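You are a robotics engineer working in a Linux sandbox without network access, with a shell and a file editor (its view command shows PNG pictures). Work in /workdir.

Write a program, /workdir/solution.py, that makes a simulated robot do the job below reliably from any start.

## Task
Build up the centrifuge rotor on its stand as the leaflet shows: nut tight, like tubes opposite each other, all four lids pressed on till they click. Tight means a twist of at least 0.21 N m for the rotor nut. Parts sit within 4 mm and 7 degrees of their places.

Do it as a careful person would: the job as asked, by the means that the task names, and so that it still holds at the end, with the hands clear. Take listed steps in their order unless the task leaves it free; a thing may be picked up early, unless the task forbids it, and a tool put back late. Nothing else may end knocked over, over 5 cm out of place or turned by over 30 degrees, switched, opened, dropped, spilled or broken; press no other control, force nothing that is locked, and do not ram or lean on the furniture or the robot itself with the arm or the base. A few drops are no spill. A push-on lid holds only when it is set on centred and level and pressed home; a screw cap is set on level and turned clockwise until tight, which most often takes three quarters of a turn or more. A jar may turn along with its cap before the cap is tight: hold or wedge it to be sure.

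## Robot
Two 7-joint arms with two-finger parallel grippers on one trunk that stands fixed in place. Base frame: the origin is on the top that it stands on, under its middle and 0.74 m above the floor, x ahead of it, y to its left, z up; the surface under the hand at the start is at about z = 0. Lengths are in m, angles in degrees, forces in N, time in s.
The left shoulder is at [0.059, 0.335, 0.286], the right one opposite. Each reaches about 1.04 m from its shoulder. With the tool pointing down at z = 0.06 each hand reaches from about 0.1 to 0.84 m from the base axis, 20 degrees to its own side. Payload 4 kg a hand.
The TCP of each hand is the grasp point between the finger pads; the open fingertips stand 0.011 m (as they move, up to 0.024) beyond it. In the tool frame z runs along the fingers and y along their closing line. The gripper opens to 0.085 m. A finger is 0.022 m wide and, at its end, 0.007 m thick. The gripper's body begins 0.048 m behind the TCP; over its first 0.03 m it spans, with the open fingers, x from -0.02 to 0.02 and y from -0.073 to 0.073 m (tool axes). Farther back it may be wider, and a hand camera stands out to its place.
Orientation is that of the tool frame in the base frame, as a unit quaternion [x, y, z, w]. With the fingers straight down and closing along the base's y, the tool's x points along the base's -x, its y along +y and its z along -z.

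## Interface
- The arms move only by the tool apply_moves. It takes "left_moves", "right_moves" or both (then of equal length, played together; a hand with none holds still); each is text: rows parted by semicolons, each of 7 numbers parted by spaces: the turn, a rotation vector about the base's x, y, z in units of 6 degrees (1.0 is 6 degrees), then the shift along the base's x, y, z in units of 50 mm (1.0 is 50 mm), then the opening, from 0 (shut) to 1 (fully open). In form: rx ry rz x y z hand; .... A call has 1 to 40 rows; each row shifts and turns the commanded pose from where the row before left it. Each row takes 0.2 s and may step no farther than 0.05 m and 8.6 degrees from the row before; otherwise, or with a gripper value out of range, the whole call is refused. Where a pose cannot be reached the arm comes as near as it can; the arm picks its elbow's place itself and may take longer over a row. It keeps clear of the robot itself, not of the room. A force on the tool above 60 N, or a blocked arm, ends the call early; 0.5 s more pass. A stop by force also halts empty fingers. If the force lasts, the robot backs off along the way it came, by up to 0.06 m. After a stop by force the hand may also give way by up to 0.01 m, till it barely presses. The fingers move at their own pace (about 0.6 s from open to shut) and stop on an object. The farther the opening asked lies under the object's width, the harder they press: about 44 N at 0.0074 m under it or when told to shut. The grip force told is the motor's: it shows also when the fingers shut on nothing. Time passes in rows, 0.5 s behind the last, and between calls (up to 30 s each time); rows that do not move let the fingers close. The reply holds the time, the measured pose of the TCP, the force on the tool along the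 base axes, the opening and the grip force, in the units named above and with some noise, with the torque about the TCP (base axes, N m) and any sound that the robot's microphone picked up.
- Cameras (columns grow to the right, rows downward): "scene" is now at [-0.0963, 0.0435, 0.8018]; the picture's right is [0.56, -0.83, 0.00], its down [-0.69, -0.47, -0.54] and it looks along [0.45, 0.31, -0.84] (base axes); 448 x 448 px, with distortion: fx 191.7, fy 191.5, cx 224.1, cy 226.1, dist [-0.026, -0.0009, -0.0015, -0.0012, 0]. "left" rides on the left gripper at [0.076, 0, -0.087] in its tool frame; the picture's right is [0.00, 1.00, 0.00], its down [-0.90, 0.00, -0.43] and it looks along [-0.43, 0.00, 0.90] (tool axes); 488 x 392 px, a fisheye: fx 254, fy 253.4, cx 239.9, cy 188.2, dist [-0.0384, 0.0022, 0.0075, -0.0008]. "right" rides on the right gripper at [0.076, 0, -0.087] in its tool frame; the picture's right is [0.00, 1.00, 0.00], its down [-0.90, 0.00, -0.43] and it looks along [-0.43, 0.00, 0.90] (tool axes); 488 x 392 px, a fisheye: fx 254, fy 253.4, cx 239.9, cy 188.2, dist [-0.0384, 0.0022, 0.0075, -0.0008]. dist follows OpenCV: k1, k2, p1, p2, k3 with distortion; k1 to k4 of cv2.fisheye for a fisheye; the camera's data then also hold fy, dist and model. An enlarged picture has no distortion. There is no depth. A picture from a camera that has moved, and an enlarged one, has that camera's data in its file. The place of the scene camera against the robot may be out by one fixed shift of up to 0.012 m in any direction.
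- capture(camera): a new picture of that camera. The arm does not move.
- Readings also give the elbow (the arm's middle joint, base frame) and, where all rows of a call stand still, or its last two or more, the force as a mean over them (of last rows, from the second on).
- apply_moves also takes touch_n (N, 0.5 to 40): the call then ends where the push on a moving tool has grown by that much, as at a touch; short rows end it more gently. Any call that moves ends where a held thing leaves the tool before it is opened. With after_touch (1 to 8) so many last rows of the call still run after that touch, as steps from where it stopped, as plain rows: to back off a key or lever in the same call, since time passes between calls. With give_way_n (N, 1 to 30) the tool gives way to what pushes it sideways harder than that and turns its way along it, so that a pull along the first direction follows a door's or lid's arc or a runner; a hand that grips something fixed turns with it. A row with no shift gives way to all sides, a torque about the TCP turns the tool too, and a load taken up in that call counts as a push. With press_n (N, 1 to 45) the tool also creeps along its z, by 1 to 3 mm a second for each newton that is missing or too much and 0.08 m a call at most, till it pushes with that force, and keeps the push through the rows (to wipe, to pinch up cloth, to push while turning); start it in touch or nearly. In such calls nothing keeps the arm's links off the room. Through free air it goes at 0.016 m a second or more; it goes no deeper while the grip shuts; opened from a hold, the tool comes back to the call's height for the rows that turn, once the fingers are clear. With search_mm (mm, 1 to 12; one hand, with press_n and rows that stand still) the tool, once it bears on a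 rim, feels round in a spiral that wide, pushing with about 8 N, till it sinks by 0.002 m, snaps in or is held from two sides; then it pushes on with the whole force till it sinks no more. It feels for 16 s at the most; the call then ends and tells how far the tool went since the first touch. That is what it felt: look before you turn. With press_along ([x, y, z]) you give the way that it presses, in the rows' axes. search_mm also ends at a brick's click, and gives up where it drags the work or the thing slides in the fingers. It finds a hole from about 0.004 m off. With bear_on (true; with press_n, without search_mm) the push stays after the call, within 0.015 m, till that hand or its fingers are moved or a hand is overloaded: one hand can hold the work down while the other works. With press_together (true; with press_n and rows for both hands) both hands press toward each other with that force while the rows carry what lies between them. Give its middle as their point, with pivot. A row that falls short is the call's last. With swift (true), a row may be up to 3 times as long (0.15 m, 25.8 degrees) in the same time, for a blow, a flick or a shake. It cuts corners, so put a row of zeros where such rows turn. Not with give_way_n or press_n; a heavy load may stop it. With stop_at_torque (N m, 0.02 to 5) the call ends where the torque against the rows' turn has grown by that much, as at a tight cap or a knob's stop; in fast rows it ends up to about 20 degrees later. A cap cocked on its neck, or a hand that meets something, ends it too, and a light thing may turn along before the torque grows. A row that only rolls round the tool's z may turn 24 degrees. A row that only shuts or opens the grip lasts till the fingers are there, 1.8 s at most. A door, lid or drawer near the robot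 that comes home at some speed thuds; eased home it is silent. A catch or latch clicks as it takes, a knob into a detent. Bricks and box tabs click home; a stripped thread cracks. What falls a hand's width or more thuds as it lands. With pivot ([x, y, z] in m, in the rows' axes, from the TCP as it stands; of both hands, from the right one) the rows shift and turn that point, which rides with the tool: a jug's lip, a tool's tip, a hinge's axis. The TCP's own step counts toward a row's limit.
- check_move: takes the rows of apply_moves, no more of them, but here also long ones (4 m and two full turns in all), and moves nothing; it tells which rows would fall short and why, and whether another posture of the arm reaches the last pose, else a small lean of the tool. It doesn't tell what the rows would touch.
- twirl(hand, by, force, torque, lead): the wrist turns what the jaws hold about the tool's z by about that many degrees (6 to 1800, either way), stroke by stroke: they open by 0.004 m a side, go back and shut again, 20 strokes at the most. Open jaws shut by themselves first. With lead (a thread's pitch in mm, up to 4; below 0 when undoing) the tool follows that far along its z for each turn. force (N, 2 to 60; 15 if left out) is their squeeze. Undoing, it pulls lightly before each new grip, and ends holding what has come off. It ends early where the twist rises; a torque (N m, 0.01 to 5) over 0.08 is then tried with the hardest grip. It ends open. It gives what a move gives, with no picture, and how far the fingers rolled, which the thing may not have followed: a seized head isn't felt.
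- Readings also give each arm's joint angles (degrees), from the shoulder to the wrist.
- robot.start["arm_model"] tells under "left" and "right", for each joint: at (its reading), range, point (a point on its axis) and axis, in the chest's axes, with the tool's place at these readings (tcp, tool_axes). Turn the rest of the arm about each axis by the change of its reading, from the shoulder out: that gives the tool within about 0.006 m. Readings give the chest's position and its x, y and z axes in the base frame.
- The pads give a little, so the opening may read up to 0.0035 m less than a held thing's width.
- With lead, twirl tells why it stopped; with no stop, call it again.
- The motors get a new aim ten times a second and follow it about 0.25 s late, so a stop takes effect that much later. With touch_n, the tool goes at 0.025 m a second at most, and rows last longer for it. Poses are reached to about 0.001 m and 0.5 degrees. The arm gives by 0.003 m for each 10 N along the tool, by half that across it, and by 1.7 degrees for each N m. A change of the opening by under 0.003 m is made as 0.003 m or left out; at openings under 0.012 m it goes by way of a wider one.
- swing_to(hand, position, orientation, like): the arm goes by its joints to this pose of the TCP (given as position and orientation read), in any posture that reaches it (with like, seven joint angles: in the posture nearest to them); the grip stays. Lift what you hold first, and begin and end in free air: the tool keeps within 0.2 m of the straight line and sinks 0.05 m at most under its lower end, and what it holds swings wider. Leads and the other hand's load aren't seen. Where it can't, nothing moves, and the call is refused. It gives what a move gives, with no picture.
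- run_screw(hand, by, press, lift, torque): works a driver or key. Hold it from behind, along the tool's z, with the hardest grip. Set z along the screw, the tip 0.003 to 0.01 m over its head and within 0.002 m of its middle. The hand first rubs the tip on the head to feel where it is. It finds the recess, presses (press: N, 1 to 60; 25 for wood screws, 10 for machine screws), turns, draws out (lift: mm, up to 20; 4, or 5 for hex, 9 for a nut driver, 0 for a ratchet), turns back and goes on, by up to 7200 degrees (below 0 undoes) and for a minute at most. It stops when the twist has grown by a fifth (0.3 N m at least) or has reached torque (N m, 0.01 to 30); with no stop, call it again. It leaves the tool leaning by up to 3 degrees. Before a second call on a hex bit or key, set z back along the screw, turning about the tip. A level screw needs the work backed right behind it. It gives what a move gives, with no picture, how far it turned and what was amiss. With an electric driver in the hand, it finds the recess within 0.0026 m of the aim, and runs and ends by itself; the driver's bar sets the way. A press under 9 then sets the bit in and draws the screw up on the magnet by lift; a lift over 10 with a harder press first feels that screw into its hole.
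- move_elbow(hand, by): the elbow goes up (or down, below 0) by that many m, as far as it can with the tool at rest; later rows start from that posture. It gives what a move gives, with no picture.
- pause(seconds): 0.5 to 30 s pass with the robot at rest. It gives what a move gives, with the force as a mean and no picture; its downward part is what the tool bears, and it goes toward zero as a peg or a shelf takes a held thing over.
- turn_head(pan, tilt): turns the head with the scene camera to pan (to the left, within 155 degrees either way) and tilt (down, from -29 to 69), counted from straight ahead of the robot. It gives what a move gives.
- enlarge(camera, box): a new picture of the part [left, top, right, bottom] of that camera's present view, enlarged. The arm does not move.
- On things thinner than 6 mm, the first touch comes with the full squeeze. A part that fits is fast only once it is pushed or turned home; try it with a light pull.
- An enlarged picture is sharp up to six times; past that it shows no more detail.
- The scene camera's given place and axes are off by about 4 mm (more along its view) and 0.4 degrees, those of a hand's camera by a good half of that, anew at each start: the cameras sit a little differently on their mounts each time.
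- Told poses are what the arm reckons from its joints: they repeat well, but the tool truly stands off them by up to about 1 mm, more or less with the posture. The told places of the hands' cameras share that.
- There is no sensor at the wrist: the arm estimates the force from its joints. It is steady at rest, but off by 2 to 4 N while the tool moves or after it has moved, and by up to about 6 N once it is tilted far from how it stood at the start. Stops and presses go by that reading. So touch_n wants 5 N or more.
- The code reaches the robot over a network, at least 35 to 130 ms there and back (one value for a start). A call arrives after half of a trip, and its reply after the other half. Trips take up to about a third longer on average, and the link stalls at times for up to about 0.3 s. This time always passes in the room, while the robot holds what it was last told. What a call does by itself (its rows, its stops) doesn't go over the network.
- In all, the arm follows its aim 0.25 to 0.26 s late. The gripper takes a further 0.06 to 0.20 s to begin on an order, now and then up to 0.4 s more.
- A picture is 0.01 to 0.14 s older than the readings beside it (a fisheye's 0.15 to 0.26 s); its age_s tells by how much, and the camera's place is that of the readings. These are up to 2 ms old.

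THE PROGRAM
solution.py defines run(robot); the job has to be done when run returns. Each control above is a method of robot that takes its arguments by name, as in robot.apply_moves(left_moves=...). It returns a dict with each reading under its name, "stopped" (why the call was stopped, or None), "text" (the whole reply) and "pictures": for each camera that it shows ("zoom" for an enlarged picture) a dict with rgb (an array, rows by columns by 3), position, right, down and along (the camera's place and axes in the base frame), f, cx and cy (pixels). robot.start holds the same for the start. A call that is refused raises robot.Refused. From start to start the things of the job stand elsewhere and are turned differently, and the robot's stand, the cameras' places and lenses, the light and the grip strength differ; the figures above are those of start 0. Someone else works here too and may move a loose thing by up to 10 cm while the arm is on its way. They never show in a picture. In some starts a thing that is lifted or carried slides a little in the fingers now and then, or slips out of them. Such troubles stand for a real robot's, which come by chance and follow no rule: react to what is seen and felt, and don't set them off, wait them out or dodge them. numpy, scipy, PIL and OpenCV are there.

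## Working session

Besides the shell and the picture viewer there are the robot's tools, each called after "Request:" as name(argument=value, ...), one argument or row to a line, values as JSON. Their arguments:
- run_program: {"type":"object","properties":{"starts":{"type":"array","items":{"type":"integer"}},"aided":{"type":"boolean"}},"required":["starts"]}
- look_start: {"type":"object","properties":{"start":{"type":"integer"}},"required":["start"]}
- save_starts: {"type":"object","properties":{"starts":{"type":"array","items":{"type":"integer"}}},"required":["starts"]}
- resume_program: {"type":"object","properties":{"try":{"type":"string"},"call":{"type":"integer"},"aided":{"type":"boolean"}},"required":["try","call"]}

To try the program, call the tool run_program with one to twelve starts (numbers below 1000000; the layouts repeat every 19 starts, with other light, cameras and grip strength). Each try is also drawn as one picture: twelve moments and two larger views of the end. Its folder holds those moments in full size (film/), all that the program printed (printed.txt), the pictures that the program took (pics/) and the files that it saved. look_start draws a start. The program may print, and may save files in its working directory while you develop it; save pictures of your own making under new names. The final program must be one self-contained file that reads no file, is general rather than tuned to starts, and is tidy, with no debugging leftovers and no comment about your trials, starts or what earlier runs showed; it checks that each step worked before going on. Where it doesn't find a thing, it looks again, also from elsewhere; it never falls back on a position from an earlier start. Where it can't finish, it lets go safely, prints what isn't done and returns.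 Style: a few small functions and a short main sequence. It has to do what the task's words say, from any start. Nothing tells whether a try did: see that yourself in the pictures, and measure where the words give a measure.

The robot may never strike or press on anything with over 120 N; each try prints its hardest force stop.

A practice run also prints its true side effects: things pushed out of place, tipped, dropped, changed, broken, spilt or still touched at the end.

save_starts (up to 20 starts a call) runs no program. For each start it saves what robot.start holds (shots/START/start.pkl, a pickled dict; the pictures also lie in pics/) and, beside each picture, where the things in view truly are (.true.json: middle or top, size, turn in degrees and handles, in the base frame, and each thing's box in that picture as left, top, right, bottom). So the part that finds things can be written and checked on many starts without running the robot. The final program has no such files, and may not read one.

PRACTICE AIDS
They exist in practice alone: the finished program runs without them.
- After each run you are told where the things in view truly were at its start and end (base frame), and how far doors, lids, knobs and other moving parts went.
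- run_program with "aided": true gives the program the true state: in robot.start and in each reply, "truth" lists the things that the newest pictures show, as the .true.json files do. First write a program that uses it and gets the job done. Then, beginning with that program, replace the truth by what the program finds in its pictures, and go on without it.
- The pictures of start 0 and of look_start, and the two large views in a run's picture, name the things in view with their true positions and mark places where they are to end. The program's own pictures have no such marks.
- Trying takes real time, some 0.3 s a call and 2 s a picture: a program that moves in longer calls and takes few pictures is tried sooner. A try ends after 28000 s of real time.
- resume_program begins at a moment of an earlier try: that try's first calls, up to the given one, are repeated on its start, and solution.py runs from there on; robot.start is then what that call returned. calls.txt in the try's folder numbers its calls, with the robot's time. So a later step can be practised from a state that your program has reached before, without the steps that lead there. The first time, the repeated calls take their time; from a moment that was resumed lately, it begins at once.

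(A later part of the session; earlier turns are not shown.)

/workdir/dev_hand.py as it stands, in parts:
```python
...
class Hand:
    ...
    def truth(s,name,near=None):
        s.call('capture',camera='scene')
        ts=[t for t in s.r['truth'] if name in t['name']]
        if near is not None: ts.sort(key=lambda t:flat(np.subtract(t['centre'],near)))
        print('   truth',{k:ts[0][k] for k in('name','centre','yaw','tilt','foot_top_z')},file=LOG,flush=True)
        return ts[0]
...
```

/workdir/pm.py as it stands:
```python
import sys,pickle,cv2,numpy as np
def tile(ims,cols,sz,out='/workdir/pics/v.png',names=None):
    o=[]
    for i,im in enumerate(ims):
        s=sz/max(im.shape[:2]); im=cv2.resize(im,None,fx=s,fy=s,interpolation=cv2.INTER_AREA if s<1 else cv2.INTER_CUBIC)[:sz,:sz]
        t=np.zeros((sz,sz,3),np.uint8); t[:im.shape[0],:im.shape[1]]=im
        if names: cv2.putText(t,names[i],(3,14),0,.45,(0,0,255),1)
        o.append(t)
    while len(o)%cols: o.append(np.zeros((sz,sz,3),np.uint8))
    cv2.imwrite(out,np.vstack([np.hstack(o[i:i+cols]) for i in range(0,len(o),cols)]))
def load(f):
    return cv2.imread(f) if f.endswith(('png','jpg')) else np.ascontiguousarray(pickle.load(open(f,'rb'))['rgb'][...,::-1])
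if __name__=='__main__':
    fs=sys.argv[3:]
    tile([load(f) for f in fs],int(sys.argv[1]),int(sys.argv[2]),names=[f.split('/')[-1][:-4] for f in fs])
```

```bash
cd /workdir; cut -c1-400 runs/009_start0/log.txt | sed -E "s/dt=[0-9.]+ //; s/'name': //; s/'foot_top_z'//; s/ \(left hand\)//; s/; the commanded.*//" | grep -v ^swing; cd runs/009_start0; python3 ../../pm.py 6 320 {b_grip,b_over,b_side,b_done,a_grip,a_over,a_side,a_done,t_grip,t_over,t_side,t_done,l_grip,l_over,l_side,l_done,l_side2,l_over_w}.pkl
```

```text
line t=176.6 p=[0.5875, 0.3109, 0.1229] F=[-0.2, 0.7, 0.2] T=[-0.08, 0.11, 0.22] w=0.0475 g=0.1 err [ 0.5 -0.1 -0.1] [0.1  0.06 0.  ] 
twirl t=234.8 p=[0.587, 0.3103, 0.1196] F=[-0.6, -0.5, 0.6] T=[0.04, 0.0, 0.22] w=0.0475 g=0.0 ['fingers rolled: 710.0', 'strokes: 6', 'stopped: the twist at the wrist rose to the torque asked for']
   truth {'rotor nut', 'centre': [0.587, 0.311, 0.104], 'yaw': -129.0, 'tilt': 0, : [0.095, 0.113]}
   truth {'rotor yoke', 'centre': [0.587, 0.311, 0.078], 'yaw': 140.0, 'tilt': 0, : [0.061, 0.095]}
   truth {'rotor stand', 'centre': [0.587, 0.311, 0.056], 'yaw': -178.0, 'tilt': 0, : [0.0, 0.112]}
[-8.2, 41.4, -17.3, 84.4, 13.4, 56.4, 53.0]
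grip t=236.1 p=[0.587, 0.3103, 0.1197] F=[-0.7, -0.8, 0.5] T=[0.15, -0.39, 0.34] w=0.032 g=43.6 
still t=237.2 p=[0.587, 0.3103, 0.1197] F=[0.4, -0.5, 0.5] T=[0.0, 0.14, 0.37] w=0.032 g=44.0 
torque t=238.2 p=[0.5869, 0.3103, 0.1196] F=[-0.7, -0.3, 0.3] T=[0.08, -0.37, 0.16] w=0.032 g=44.0 err [-0.1  0.  -0.1] [ 0.1  -0.06 -0.25] ['stopped in row 2: the torque grew by the amount asked
   truth {'rotor nut', 'centre': [0.587, 0.311, 0.104], 'yaw': -129.0, 'tilt': 0, : [0.095, 0.113]}
   truth {'rotor yoke', 'centre': [0.587, 0.311, 0.078], 'yaw': 140.0, 'tilt': 0, : [0.061, 0.095]}
   truth {'rotor stand', 'centre': [0.587, 0.311, 0.056], 'yaw': -178.0, 'tilt': 0, : [0.0, 0.112]}
pause t=239.5 p=[0.587, 0.3103, 0.1196] F=[-0.7, -0.6, 0.3] T=[0.09, -0.38, 0.27] w=0.032 g=43.7 err [ 0.   0.  -0.1] [ 0.  -0.  -0.1] 
grip t=240.7 p=[0.5869, 0.3103, 0.1195] F=[-0.7, -0.1, 0.2] T=[-0.05, -0.01, 0.13] w=0.0608 g=0.0 
line t=241.8 p=[0.5868, 0.3102, 0.2201] F=[-0.3, -1.1, -0.2] T=[0.14, -0.08, 0.2] w=0.0608 g=0.0 err [-0.1 -0.1  0.6] [-0.16 -0.03  0.  ] 
line t=249.2 p=[0.4755, 0.4963, 0.0756] F=[-1.0, 0.3, -0.2] T=[-0.21, -0.07, 0.18] w=0.0727 g=0.1 err [-0.5  0.3 -0.4] [-0.03 -0.16  0.32] 
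grip t=250.3 p=[0.4754, 0.4961, 0.0757] F=[-0.2, 0.2, 0.2] T=[-0.22, -0.01, 0.21] w=0.054 g=43.5 
   truth {'rotor bucket', 'centre': [0.476, 0.496, 0.04], 'yaw': 157.0, 'tilt': 0, : [0.0, 0.08]}
line t=252.3 p=[0.4754, 0.4965, 0.2259] F=[-0.4, -0.6, -2.8] T=[0.12, -0.01, 0.19] w=0.054 g=43.8 err [0.  0.4 0.2] [0. 0. 0.] 
line t=254.8 p=[0.5269, 0.3617, 0.1609] F=[0.9, -0.5, -1.1] T=[0.04, 0.18, 0.25] w=0.054 g=44.0 err [-0.3  0.6  0.9] [ 0.21  0.1  -0.31] 
line t=258.8 p=[0.5279, 0.361, 0.089] F=[0.7, -1.5, -1.0] T=[0.19, 0.2, 0.13] w=0.054 g=43.6 err [ 0.7 -0.1 14. ] [-0.21 -0.1   0.16] ["stopped in row 3: the force on the tool changed by as much as was asked
   truth {'rotor bucket', 'centre': [0.528, 0.362, 0.053], 'yaw': 140.0, 'tilt': 0, : [0.013, 0.093]}
grip t=260.1 p=[0.5281, 0.361, 0.0889] F=[0.8, -1.2, -0.5] T=[0.13, 0.19, 0.15] w=0.0704 g=0.1 
   truth {'rotor bucket', 'centre': [0.528, 0.362, 0.053], 'yaw': 140.0, 'tilt': 0, : [0.013, 0.093]}
line t=261.4 p=[0.5274, 0.361, 0.1888] F=[1.1, -0.7, -0.3] T=[0.16, 0.29, 0.09] w=0.0704 g=0.0 err [-0.7  0.  -0.1] [ 0.05 -0.1   0.  ] 
   truth {'rotor bucket', 'centre': [0.528, 0.362, 0.053], 'yaw': 140.0, 'tilt': 0, : [0.013, 0.093]}
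line t=264.5 p=[0.5622, 0.4689, 0.0881] F=[1.0, -0.6, -1.2] T=[-0.01, 0.23, 0.2] w=0.0605 g=0.0 err [ 0.2 -0.1  0.1] [ 0.46  0.09 -0.31] 
grip t=265.6 p=[0.5619, 0.4687, 0.0886] F=[1.1, -0.6, -1.1] T=[0.03, 0.34, 0.18] w=0.0428 g=43.6 
line t=267.5 p=[0.5621, 0.4685, 0.2384] F=[-0.5, -0.2, -1.9] T=[0.04, 0.07, 0.1] w=0.0428 g=44.0 err [ 0.2 -0.2 -0.2] [0. 0. 0.] 
line t=269.8 p=[0.527, 0.3614, 0.1855] F=[-0.9, -0.9, 0.7] T=[0.03, -0.06, 0.21] w=0.0428 g=44.0 err [-0.2  0.3 -0.5] [-0.31 -0.15  0.41] 
line t=273.3 p=[0.5274, 0.3615, 0.1153] F=[-1.8, -0.3, 6.4] T=[0.08, 0.26, 0.29] w=0.0428 g=43.7 err [0.2 0.4 3.3] [ 0.31  0.15 -0.1 ] 
   truth {'wide tube adapter', 'centre': [0.527, 0.362, 0.071], 'yaw': -102.0, 'tilt': 0, : [0.027, 0.115]}
grip t=274.8 p=[0.5273, 0.3615, 0.1153] F=[0.6, -0.3, -0.4] T=[0.08, 0.18, 0.3] w=0.0608 g=0.1 
   truth {'wide tube adapter', 'centre': [0.527, 0.361, 0.061], 'yaw': -103.0, 'tilt': 0, : [0.017, 0.105]}
   truth {'rotor bucket', 'centre': [0.528, 0.361, 0.053], 'yaw': 141.0, 'tilt': 0, : [0.013, 0.093]}
line t=276.3 p=[0.527, 0.3614, 0.2125] F=[0.3, -0.4, -0.9] T=[0.04, 0.11, 0.11] w=0.0608 g=0.1 err [-0.3 -0.1 -2.8] [0. 0. 0.] 
line t=281.6 p=[0.4294, 0.2168, 0.1195] F=[0.3, -1.0, 0.4] T=[0.04, 0.06, 0.18] w=0.0497 g=0.1 err [ 0.4 -0.2 -0.5] [ 0.16 -0.   -0.16] 
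grip t=282.8 p=[0.4291, 0.217, 0.1195] F=[0.5, -0.6, 0.1] T=[-0.03, 0.13, 0.17] w=0.0337 g=44.1 
line t=284.7 p=[0.4293, 0.2171, 0.2698] F=[1.2, -0.3, -1.8] T=[-0.06, 0.23, 0.25] w=0.0337 g=43.7 err [0.2 0.1 0.3] [0. 0. 0.] 
line t=289.5 p=[0.5269, 0.3614, 0.2262] F=[0.3, 0.3, 0.7] T=[-0.09, 0.08, 0.19] w=0.0337 g=43.7 err [-0.3  0.3  0.2] [-0.05  0.1   0.05] 
line t=294.2 p=[0.5272, 0.3603, 0.1359] F=[0.4, 0.5, 1.4] T=[-0.19, 0.15, 0.27] w=0.0337 g=43.7 err [-0.  -0.8  9.9] [-0.05  0.1   0.05] ["stopped in row 3: the force on the tool changed by as much as was asked
   truth {'wide harvest tube', 'centre': [0.527, 0.36, 0.079], 'yaw': 140.0, 'tilt': 0, : [0.021, 0.136]}
grip t=295.4 p=[0.5272, 0.3603, 0.1357] F=[0.7, 0.5, 0.8] T=[-0.19, 0.11, 0.26] w=0.05 g=0.1 
   truth {'wide harvest tube', 'centre': [0.527, 0.36, 0.079], 'yaw': 140.0, 'tilt': 0, : [0.021, 0.136]}
   truth {'rotor bucket', 'centre': [0.527, 0.361, 0.053], 'yaw': 141.0, 'tilt': 0, : [0.013, 0.093]}
line t=296.9 p=[0.5269, 0.3606, 0.236] F=[0.7, -1.2, 0.2] T=[0.18, 0.05, 0.25] w=0.05 g=0.0 err [-0.3  0.3  0.3] [ 0.3  -0.37 -0.  ] 
line t=301.5 p=[0.5818, 0.5491, 0.0518] F=[1.1, 0.0, -0.6] T=[0.0, 0.16, 0.21] w=0.072 g=0.2 err [ 0.3  1.1 -0.2] [ 0.16 -0.01 -0.14] 
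grip t=302.6 p=[0.5818, 0.5491, 0.0518] F=[0.8, 0.2, -0.2] T=[-0.01, 0.14, 0.19] w=0.0553 g=40.7 
line t=304.5 p=[0.582, 0.5494, 0.2129] F=[0.6, -1.5, -1.3] T=[0.19, 0.19, 0.17] w=0.0553 g=40.4 err [0.2 0.3 1.1] [-0.16  0.01  0.16] 
line t=307.4 p=[0.5268, 0.3626, 0.188] F=[-0.6, -1.2, 0.5] T=[0.15, 0.0, 0.27] w=0.0553 g=40.3 err [-0.4  1.5  0. ] [ 0.1   0.05 -0.1 ] 
line t=310.3 p=[0.5269, 0.3612, 0.1383] F=[1.1, -0.3, 0.6] T=[0.03, 0.22, 0.14] w=0.0553 g=40.2 err [-0.3  0.1 15.3] [-0.36 -0.04  0.41] ["stopped in row 2: the force on the tool changed by as much as was asked
   truth {'bucket lid', 'centre': [0.527, 0.361, 0.117], 'yaw': -26.0, 'tilt': 0, : [0.087, 0.147]}
line t=311.6 p=[0.5272, 0.3611, 0.1382] F=[0.5, -0.4, 3.9] T=[0.03, 0.26, 0.14] w=0.0553 g=40.2 err [ 0.3 -0.1  1.9] [0. 0. 0.] 
   truth {'bucket lid', 'centre': [0.527, 0.361, 0.117], 'yaw': -26.0, 'tilt': 0, : [0.086, 0.147]}
line t=313.0 p=[0.5277, 0.3612, 0.1383] F=[-0.8, -0.4, 7.6] T=[0.03, 0.33, 0.15] w=0.0553 g=40.0 err [0.5 0.1 2.1] [0. 0. 0.] 
   truth {'bucket lid', 'centre': [0.527, 0.361, 0.117], 'yaw': -26.0, 'tilt': 0, : [0.086, 0.147]}
line t=314.3 p=[0.5276, 0.3611, 0.1383] F=[-0.9, 0.2, 11.0] T=[0.06, 0.36, 0.13] w=0.0553 g=40.8 err [-0.1 -0.1  2. ] [ 0.05 -0.1   0.  ] 
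   truth {'bucket lid', 'centre': [0.527, 0.361, 0.116], 'yaw': -26.0, 'tilt': 0, : [0.086, 0.147]}
line t=315.6 p=[0.5276, 0.3611, 0.1374] F=[-1.3, -0.1, 13.5] T=[0.13, 0.38, 0.11] w=0.0553 g=39.5 err [0.  0.  1.1] [ 0.05  0.15 -0.  ] ['heard: snap']
   truth {'bucket lid', 'centre': [0.527, 0.361, 0.115], 'yaw': -26.0, 'tilt': 0, : [0.085, 0.146]}
line t=316.8 p=[0.5277, 0.3611, 0.1373] F=[-2.1, -0.2, 17.0] T=[0.12, 0.42, 0.1] w=0.0553 g=40.1 err [0.1 0.  1.9] [-0.1  -0.05  0.  ] 
   truth {'bucket lid', 'centre': [0.527, 0.361, 0.115], 'yaw': -26.0, 'tilt': 0, : [0.085, 0.146]}
line t=318.1 p=[0.5278, 0.3611, 0.1373] F=[-3.3, -0.3, 20.8] T=[0.14, 0.48, 0.1] w=0.0553 g=40.2 err [0.1 0.  2. ] [ 0.15 -0.05  0.  ] 
   truth {'bucket lid', 'centre': [0.527, 0.361, 0.115], 'yaw': -26.0, 'tilt': 0, : [0.085, 0.146]}
line t=319.3 p=[0.5279, 0.3611, 0.1373] F=[-4.3, -0.4, 24.5] T=[0.16, 0.54, 0.09] w=0.0553 g=40.1 err [0.1 0.  2. ] [0. 0. 0.] 
   truth {'bucket lid', 'centre': [0.527, 0.361, 0.115], 'yaw': -26.0, 'tilt': 0, : [0.085, 0.145]}
   truth {'rotor bucket', 'centre': [0.527, 0.361, 0.053], 'yaw': 141.0, 'tilt': 0, : [0.013, 0.093]}
   truth {'rotor stand', 'centre': [0.587, 0.311, 0.056], 'yaw': -178.0, 'tilt': 0, : [0.0, 0.112]}
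grip t=321.4 p=[0.5273, 0.3611, 0.1374] F=[1.2, -0.6, -0.1] T=[0.05, 0.17, 0.22] w=0.072 g=0.0 
   truth {'bucket lid', 'centre': [0.527, 0.361, 0.116], 'yaw': -26.0, 'tilt': 0, : [0.085, 0.146]}
   truth {'rotor bucket', 'centre': [0.527, 0.361, 0.053], 'yaw': 141.0, 'tilt': 0, : [0.013, 0.093]}
line t=322.7 p=[0.5271, 0.3608, 0.2241] F=[0.3, 0.2, 0.6] T=[-0.12, 0.13, 0.22] w=0.072 g=0.0 err [ -0.2  -0.3 -13.3] [ 0.05 -0.1   0.  ] 
```

View /workdir/pics/v.png

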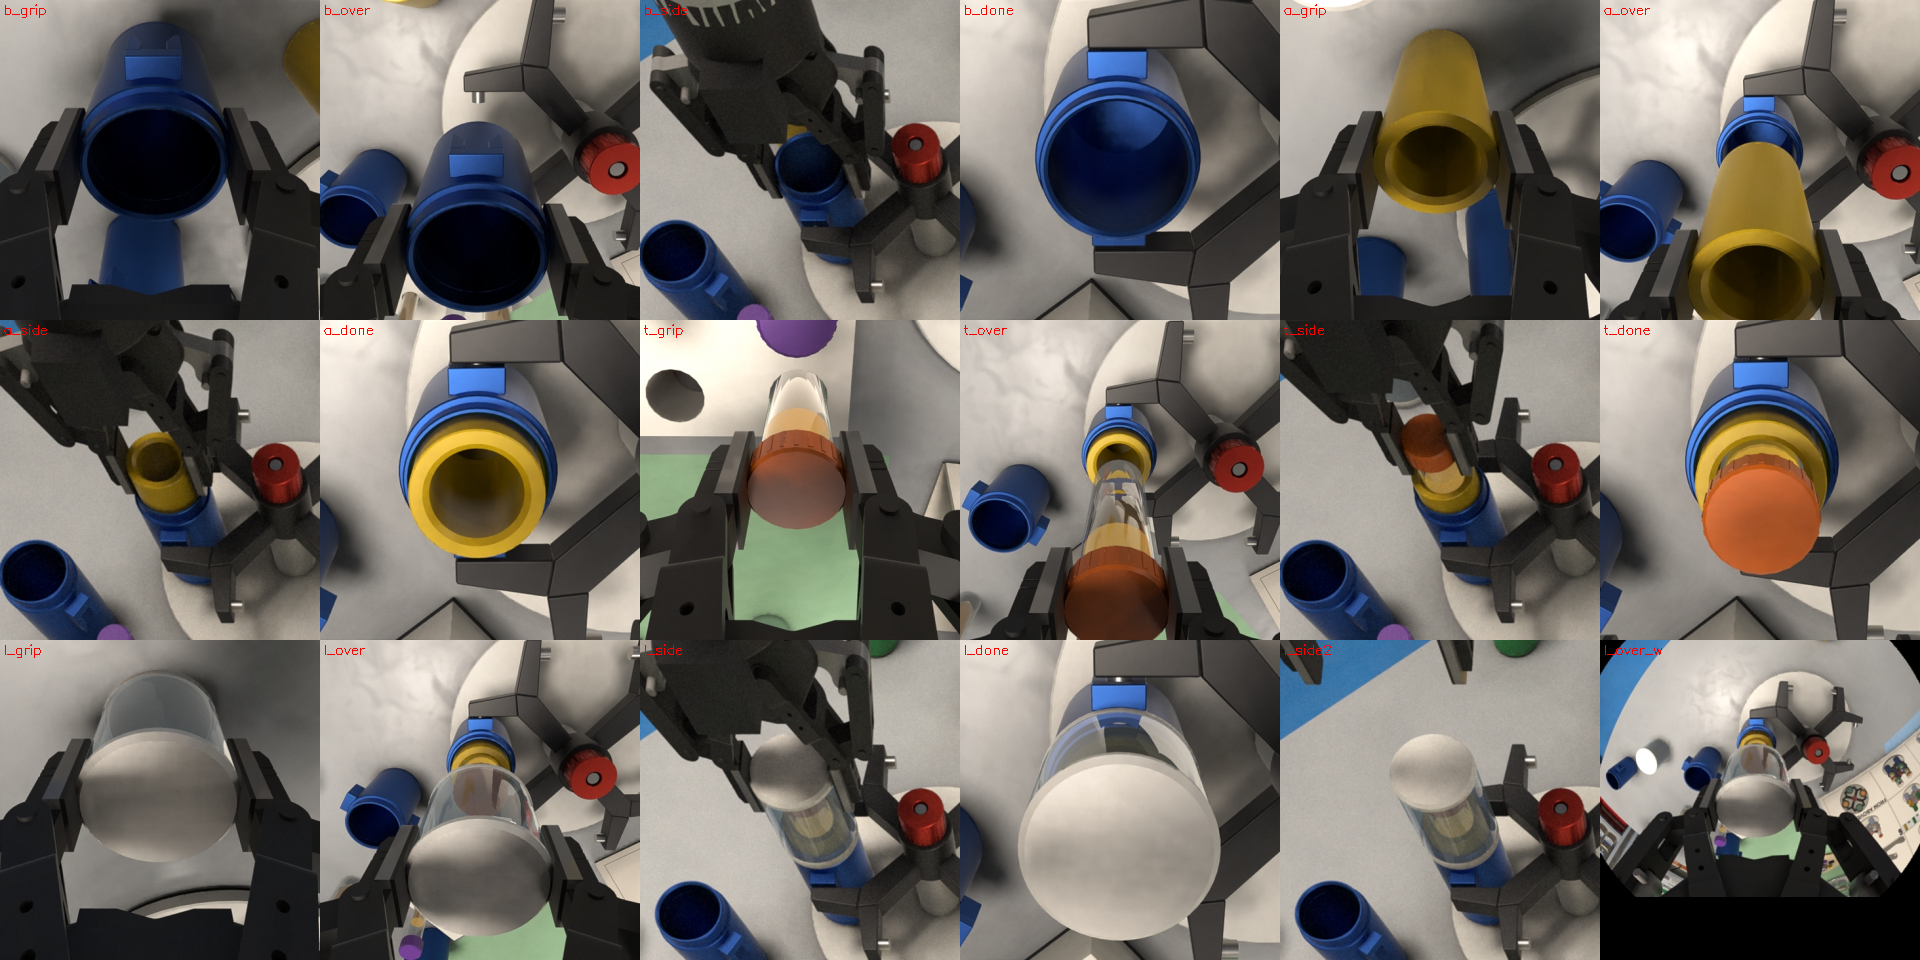

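```bash
cd /workdir; ls; wc -l src/* *.py; cat src/a_kin.py
```

```text
all.txt
corr0.npy
dev_hand.py
dims.py
dims2.py
dims3.py
exp2.py
explib.py
meas.py
mont.py
pics
pm.py
runs
shots
show.py
solution.py
src
start0
  134 src/a_kin.py
   71 src/b_pic.py
   57 dev_hand.py
   38 dims.py
   57 dims2.py
   38 dims3.py
   61 exp2.py
   28 explib.py
   19 meas.py
   12 mont.py
   15 pm.py
   10 show.py
  237 solution.py
  777 total
import cv2
import numpy as np
from scipy.optimize import least_squares
from scipy.spatial.transform import Rotation

UP = np.array([0.0, 0.0, 1.0])

# ---------------------------------------------------------------- geometry


def unit(v):
    return v / np.maximum(np.linalg.norm(v, axis=-1, keepdims=True), 1e-12)


def wrap(angle, period=360):
    return (angle + period / 2) % period - period / 2


def heading(yaw):
    a = np.radians(yaw)
    return np.stack([np.cos(a), np.sin(a), 0 * a], -1)


def bearing(v):
    return np.degrees(np.arctan2(v[..., 1], v[..., 0]))


def flat(v):
    return np.linalg.norm(np.asarray(v)[..., :2], axis=-1)


def turn(axis, angle):
    """Rotation matrices about "y" or "z" by any array of angles in degrees."""
    a = np.radians(angle)
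    c, s, o, i = np.cos(a), np.sin(a), 0 * a, 0 * a + 1
    m = [c, -s, o, s, c, o, o, o, i] if axis == "z" else [c, o, s, o, i, o, -s, o, c]
    return np.stack(m, -1).reshape(np.shape(a) + (3, 3))


def tool_axes(yaw, pitch):
    """Jaws level, camera on the side of yaw, fingers leaning that way by pitch."""
    return turn("z", yaw) @ turn("y", -pitch) @ np.diag([1.0, -1.0, -1.0])


def pose(position, axes=np.eye(3)):
    position, axes = np.asarray(position, float), np.asarray(axes, float)
    m = np.zeros(np.broadcast_shapes(position.shape[:-1], axes.shape[:-2]) + (4, 4))
    m[..., :3, :3], m[..., :3, 3], m[..., 3, 3] = axes, position, 1
    return m


def nudge(v):
    """The pose made of a shift and a rotation vector."""
    return pose(v[:3], Rotation.from_rotvec(v[3:]).as_matrix())


def shifted(frame, by):
    return pose(frame[..., :3, 3] + by, frame[..., :3, :3])


def place(frame, points):
    return points @ np.swapaxes(frame[..., :3, :3], -1, -2) + frame[..., None, :3, 3]


def rotation_between(a, b):
    return Rotation.from_matrix(b[:3, :3] @ a[:3, :3].T).as_rotvec(degrees=True)


def lean(frame):
    return np.degrees(np.arccos(np.clip(abs(frame[..., 2, 2]), 0, 1)))


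# ---------------------------------------------------------------- the arm

UPPER_ARM, FOREARM, WRIST_TO_TCP = 0.4208, 0.3143, 0.3095
SHOULDER = {"left": np.array([0.06, 0.33, 0.2858]), "right": np.array([0.06, -0.33, 0.2858])}
JOINT_SIGN = {"left": np.array([-1, 1, 1, 1, 1, 1, 1]), "right": np.array([1, 1, -1, 1, -1, 1, -1])}
JOINT_LOW = np.array([-170, -120, -170, 16, -165, -112, -168])
JOINT_HIGH = np.array([170, 120, 170, 141, 165, 112, 168])


def forward(side, joints):
    """Tool pose, elbow and wrist at these joint angles."""
    q = np.moveaxis(joints * JOINT_SIGN[side], -1, 0)
    upper = turn("z", q[0]) @ turn("y", q[1]) @ turn("z", q[2])
    fore = upper @ turn("y", q[3])
    axes = fore @ turn("z", q[4]) @ turn("y", q[5]) @ turn("z", q[6] + 180)
    elbow = SHOULDER[side] + UPPER_ARM * upper[..., 2]
    wrist = elbow + FOREARM * fore[..., 2]
    return pose(wrist + WRIST_TO_TCP * axes[..., 2], axes), elbow, wrist


def euler_zyz(m, sign=1):
    a = np.arctan2(sign * m[..., 1, 2], sign * m[..., 0, 2])
    b = sign * np.arccos(np.clip(m[..., 2, 2], -1, 1))
    c = np.arctan2(sign * m[..., 2, 1], -sign * m[..., 2, 0])
    return np.degrees([a, b, c])


def inverse(side, tool, swivel, flip):
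    """Joint angles with the elbow swivelled from its highest place and the wrist bent either way."""
    reach = tool[..., :3, 3] - WRIST_TO_TCP * tool[..., :3, 2] - SHOULDER[side]
    d = np.linalg.norm(reach, axis=-1, keepdims=True)
    bend = np.arccos(np.clip((d**2 - UPPER_ARM**2 - FOREARM**2) / (2 * UPPER_ARM * FOREARM), -0.999, 0.999))
    rise = np.arctan2(FOREARM * np.sin(bend), UPPER_ARM + FOREARM * np.cos(bend))
    ahead = reach / d
    across = unit(np.cross(UP, ahead))
    out = np.cos(np.radians(swivel)) * np.cross(ahead, across) + np.sin(np.radians(swivel)) * across
    z = np.cos(rise) * ahead + np.sin(rise) * out
    x = np.sin(rise) * ahead - np.cos(rise) * out
    upper = np.stack([x, np.cross(z, x), z], -1)
    elbow = np.degrees(bend[..., 0])
    wrist = np.swapaxes(upper @ turn("y", elbow), -1, -2) @ tool[..., :3, :3] @ turn("z", 180.0)
    shoulder = euler_zyz(upper, np.where(upper[..., 2, 0] < 0, 1, -1))
    return np.stack([*shoulder, elbow, *euler_zyz(wrist, flip)], -1) * JOINT_SIGN[side]


def postures(side, paths):
    """For each path of tool poses, the easiest joint angles along it and their cost (inf: none)."""
    options, costs = [], []
    for swivel in (0, -15, 15, -30, 30, -45, 45):
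        for flip in (1, -1):
            q = inverse(side, paths, swivel, flip)
            room = np.minimum(q - JOINT_LOW, JOINT_HIGH - q)
            cost = (np.clip(1 - room / 20, 0, 1) ** 2).sum(-1) + (q[..., 4] / 120) ** 2
            cost += 2 * np.clip(1 - abs(q[..., 5]) / 25, 0, 1) + 0.3 * (q[..., 6] / 180) ** 2
            cost = np.where(room.min(-1) < 0, np.inf, cost).max(-1) + (swivel / 45) ** 2
            travel = abs(np.diff(q, axis=-2)).max((-1, -2), initial=0)
            options.append(q)
            costs.append(np.where(travel > 60, np.inf, cost))
    best = np.argmin(costs, 0)
    index = np.arange(len(paths))
    return np.array(options)[best, index], np.array(costs)[best, index]
```

```bash
cd /workdir; cat src/b_pic.py; cat dev_hand.py; cat pm.py; cat dims.py
```

```text
# ---------------------------------------------------------------- pictures


class Picture:
    def __init__(self, data, correction=np.eye(4)):
        self.data, self.rgb = data, data["rgb"]
        axes = np.stack([data["right"], data["down"], data["along"]], -1)
        self.told = pose(data["position"], Rotation.from_matrix(axes).as_matrix())
        self.camera = self.told @ correction

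    @property
    def eye(self):
        return self.camera[:3, 3]

    def project(self, points):
        data, p = self.data, (points - self.eye) @ self.camera[:3, :3]
        xy = p[..., :2] / np.maximum(p[..., 2:], 1e-3)
        if data.get("model") == "fisheye":
            angle = np.arctan(flat(xy))[..., None]
            xy = unit(xy) * angle * np.polyval([*data["dist"][3::-1], 1], angle**2)
        elif "dist" in data:
            k1, k2, p1, p2, k3 = data["dist"]
            r2 = np.minimum(flat(xy)[..., None] ** 2, 4)
            xy = xy * (np.polyval([k3, k2, k1, 1], r2) + 2 * (xy @ [p2, p1])[..., None]) + r2 * [p2, p1]
        return xy * [data["f"], data.get("fy", data["f"])] + [data["cx"], data["cy"]]

    def shows(self, pixels, margin=3):
        return ((pixels > margin) & (pixels < np.array(self.rgb.shape[1::-1]) - 1 - margin)).all(-1)

    def gradients(self, blur):
        smooth = cv2.GaussianBlur(np.sqrt(self.rgb.astype(np.float32) + 4) * 16, (0, 0), blur)
        return [cv2.Sobel(smooth, -1, *order, scale=blur / 8) for order in ((1, 0), (0, 1))]


def sample(image, pixels):
    grid = pixels.reshape(len(pixels), -1, 2).astype(np.float32)
    return cv2.remap(image, grid, None, cv2.INTER_LINEAR).reshape(pixels.shape[:-1] + image.shape[2:])


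def edge_strength(gradients, pixels, normals):
    """How clearly an edge runs through each pixel square to its normal, from 0 to 1."""
    gx, gy = (sample(g, pixels) for g in gradients)
    nx, ny = normals[:, None, :1], normals[:, None, 1:]
    across = np.linalg.norm(gx * nx + gy * ny, axis=-1)
    along = np.linalg.norm(gx * ny - gy * nx, axis=-1)
    return across**2 / ((across + 2 * along + 4) * (across + along + 1))


def image_normals(picture, points, tangents):
    pixels = picture.project(points)
    return pixels, unit(picture.project(points + 1e-4 * tangents) - pixels)[:, ::-1] * [1, -1]


def edge_matches(picture, gradients, frame, edges, reach):
    """The model's edge points, their normals, and the nearest picture edge on each with its weight."""
    points, tangents = edges
    pixels, normals = image_normals(picture, place(frame, points), tangents @ frame[:3, :3].T)
    steps = np.arange(-2 * reach, 2 * reach + 0.1, 0.5)
    strength = edge_strength(gradients, pixels[:, None] + steps[:, None] * normals[:, None], normals)
    before, middle, after = strength[:, :-2], strength[:, 1:-1], strength[:, 2:]
    merit = middle * (middle >= before) * (middle > after) * np.exp(-0.5 * (steps[1:-1] / reach) ** 2)
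    best = np.arange(len(points)), merit.argmax(1)
    bow = np.minimum(before[best] - 2 * middle[best] + after[best], -1e-6)
    offset = steps[1:-1][best[1]] + np.clip(0.25 * (before[best] - after[best]) / bow, -0.25, 0.25)
    return points, normals, pixels + offset[:, None] * normals, merit[best] * picture.shows(pixels)


def misfit(picture, frame, matches):
    points, normals, found, _ = matches
    return ((picture.project(place(frame, points)) - found) * normals).sum(-1)

import pickle,time
def save(n,p):
    pickle.dump(p,open(n+'.pkl','wb'))
LOG=open('log.txt','w')
class Hand:
    def __init__(s,robot,side):
        s.robot,s.side,s.r=robot,side,robot.start; s.opening=.085
    def get(s,k): return s.r[s.side+'_'+k]
    @property
    def tool(s): return pose(s.get('position'),Rotation.from_quat(s.get('orientation')).as_matrix())
    def call(s,name,**kw):
        t=time.time(); s.r={**s.r,**getattr(s.robot,name)(**kw)}; s.dt=time.time()-t; return s.r
    def log(s,tag,goal=None):
        e='' if goal is None else f' err {np.round((s.tool-goal)[:3,3]*1000,1)} {np.round(rotation_between(goal,s.tool),2)}'
        snd=[l for l in s.r['text'].split('\n') if not l.startswith(('t:','left','right','chest','head'))]
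        print(f"{tag} t={s.r['t']} dt={s.dt:.1f} p={s.get('position')} F={s.get('wrist_force')} T={s.get('torque')} w={s.get('width')} g={s.get('grasp_force')}{e}",snd or '',file=LOG,flush=True)
    def line(s,goal,step=.04,opening=None,still=0,tag='line',**kw):
        if opening is not None: s.opening=opening
        d=goal[:3,3]-s.tool[:3,3]; w=rotation_between(s.tool,goal)
        n=int(max(np.linalg.norm(d)/step,np.linalg.norm(w)/8))+1
        row=lambda v:' '.join(f'{x:.5f}' for x in [*v,min(1,s.opening/.085)])
        s.call('apply_moves',**{s.side+'_moves':';'.join([row([*w/n/6,*d/n/.05])]*n+[row([0]*6)]*still)},**kw); s.log(tag,goal)
    def rel(s,d,**kw): s.line(shifted(s.tool,np.array(d)),**kw)
    def grip(s,w,n=1,tag='grip',**kw):
        s.opening=w
        s.call('apply_moves',**{s.side+'_moves':';'.join([f'0 0 0 0 0 0 {min(1,w/.085):.4f}']*n)},**kw); s.log(tag)
    def swing(s,goal,then=None):
        q,c=postures(s.side,np.array([[goal,goal if then is None else then]]))
        s.call('swing_to',hand=s.side,position=list(goal[:3,3]),orientation=list(Rotation.from_matrix(goal[:3,:3]).as_quat()),like=list(q[0,0]))
        s.log(f'swing c={c[0]:.1f} dq={np.round(np.array(s.get("joint angles"))-q[0,0])}',goal)
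    def shot(s,name,X=None,size=.04):
        if X is None or not hasattr(s,'mount'):
            s.call('capture',camera=s.side); pic=s.r['pictures'][s.side]; pic['tool']=s.tool; save(name+'_w',pic)
            s.pic=pic; s.mount=np.linalg.inv(s.tool)@pose(pic['position'],np.c_[pic['right'],pic['down'],pic['along']])
        if X is not None:
            c=s.tool@s.mount; p=dict(s.pic,position=c[:3,3],right=c[:3,0],down=c[:3,1],along=c[:3,2])
            u=project(p,X)[0]; h=max(40,254*size/np.linalg.norm(X-c[:3,3]))
            s.call('enlarge',camera=s.side,box=[int(max(0,u[0]-h)),int(max(0,u[1]-h)),int(min(488,u[0]+h)),int(min(392,u[1]+h))])
            pic=s.r['pictures']['zoom']; pic['tool']=s.tool; pic['truth']=s.r.get('truth'); save(name,pic)
    def truth(s,name,near=None):
        s.call('capture',camera='scene')
        ts=[t for t in s.r['truth'] if name in t['name']]
        if near is not None: ts.sort(key=lambda t:flat(np.subtract(t['centre'],near)))
        print('   truth',{k:ts[0][k] for k in('name','centre','yaw','tilt','foot_top_z')},file=LOG,flush=True)
        return ts[0]
def project(p,X):
    X=np.atleast_2d(X)-p['position']
    c=np.c_[X@p['right'],X@p['down'],X@p['along']]
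    x=c[:,:2]/c[:,2:]
    if p.get('model')=='fisheye':
        r=np.linalg.norm(c[:,:2],axis=1); th=np.arctan2(r,c[:,2]); k=p['dist']
        td=th*(1+k[0]*th**2+k[1]*th**4+k[2]*th**6+k[3]*th**8)
        x=c[:,:2]*(td/np.maximum(r,1e-9))[:,None]
    elif p.get('model')=='radial':
        k1,k2,p1,p2,k3=p['dist']; r2=(x**2).sum(1); g=1+k1*r2+k2*r2**2+k3*r2**3
        x=np.c_[x[:,0]*g+2*p1*x[:,0]*x[:,1]+p2*(r2+2*x[:,0]**2),x[:,1]*g+p1*(r2+2*x[:,1]**2)+2*p2*x[:,0]*x[:,1]]
    return x*[p['f'],p.get('fy',p['f'])]+[p['cx'],p['cy']]
import sys,pickle,cv2,numpy as np
def tile(ims,cols,sz,out='/workdir/pics/v.png',names=None):
    o=[]
    for i,im in enumerate(ims):
        s=sz/max(im.shape[:2]); im=cv2.resize(im,None,fx=s,fy=s,interpolation=cv2.INTER_AREA if s<1 else cv2.INTER_CUBIC)[:sz,:sz]
        t=np.zeros((sz,sz,3),np.uint8); t[:im.shape[0],:im.shape[1]]=im
        if names: cv2.putText(t,names[i],(3,14),0,.45,(0,0,255),1)
        o.append(t)
    while len(o)%cols: o.append(np.zeros((sz,sz,3),np.uint8))
    cv2.imwrite(out,np.vstack([np.hstack(o[i:i+cols]) for i in range(0,len(o),cols)]))
def load(f):
    return cv2.imread(f) if f.endswith(('png','jpg')) else np.ascontiguousarray(pickle.load(open(f,'rb'))['rgb'][...,::-1])
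if __name__=='__main__':
    fs=sys.argv[3:]
    tile([load(f) for f in fs],int(sys.argv[1]),int(sys.argv[2]),names=[f.split('/')[-1][:-4] for f in fs])
exec(open('src/a_kin.py').read()+open('src/b_pic.py').read())
import pickle
from pm import tile
def L(f,c=np.eye(4)): return Picture(pickle.load(open(f,'rb')),c)
def ring(r,z,n=120):
    h=heading(np.linspace(0,360,n,endpoint=False)); return h*r+UP*z,np.cross(UP,h)
def overlay(pic,pts,s=2,gamma=1):
    im=cv2.resize((255*(pic.rgb[...,::-1]/255)**gamma).astype(np.uint8),None,fx=s,fy=s,interpolation=cv2.INTER_CUBIC)
    for u in (pic.project(pts)+.5)*s-.5:
        if abs(u).max()<5000: cv2.circle(im,(int(round(u[0])),int(round(u[1]))),1,(0,0,255),-1)
    return im
if __name__=='__main__':
    pics=[L(f'runs/007_start0/cal{k}.pkl') for k in range(9)]
    print(np.round([np.r_[(m:=np.linalg.inv(p.data['tool'])@p.told)[:3,3],Rotation.from_matrix(m[:3,:3]).as_euler('yxz',degrees=True)] for p in pics],4).mean(0))
    ms=[]
    rings=[(.0152,.086),(.0172,.088)]
    E=[np.vstack(x) for x in zip(*[ring(*r) for r in rings])]
    for p in pics:
        F=pose([.562,.469,0]); g=p.gradients(3)
        px,n=image_normals(p,place(F,E[0][:120]),E[1][:120])
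        sh=np.stack(np.meshgrid(np.arange(-60,61,2),np.arange(-60,61,2)),-1).reshape(-1,2)
        best=sh[edge_strength(g,px[:,None]+sh,n).mean(0).argmax()]
        v=least_squares(lambda v:p.project(place(shifted(F,np.r_[v,0]),E[0][:120])).mean(0)-px.mean(0)-best,[0,0]).x
        F=shifted(F,np.r_[v,0]); g=p.gradients(1.2)
        for reach in (5,3,2,2):
            m=edge_matches(p,g,F,(E[0][:120],E[1][:120]),reach)
            r=least_squares(lambda v:misfit(p,shifted(F,v),m)*m[3],[0,0,0],loss='soft_l1',f_scale=.3); F=shifted(F,r.x)
        print(np.round(F[:3,3]*1000,2),m[3].mean().round(2),r.fun.std().round(2)); ms.append(m)
    def res(v,idx):
        out=[]
        for k in idx:
            p,m=pics[k],ms[k]
            p.camera=p.told@nudge(v[:6]); pts=m[0]*[1+v[8],1+v[8],1]
            out.append(misfit(p,pose([v[6],v[7],0]),(pts,*m[1:]))*m[3]/p.data['f']*np.linalg.norm(p.eye-[.562,.469,.088])/.0002/7)
        return np.r_[np.concatenate(out),v[:3]/.004,v[3:6]/.005,v[8]/.05]
    for idx in (range(9),[0,1,2,6,7,8],[0,1,2,3,4,5],[0,2,4,6,8]):
        r=least_squares(res,[0]*6+[.562,.469,0],args=(idx,),x_scale=1e-3); print(np.round(r.x[:3]*1000,2),np.round(np.degrees(r.x[3:6]),3),r.x[6:].round(4),r.cost)
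        if len(idx)==9: np.save('corr0.npy',nudge(r.x[:6]))
```

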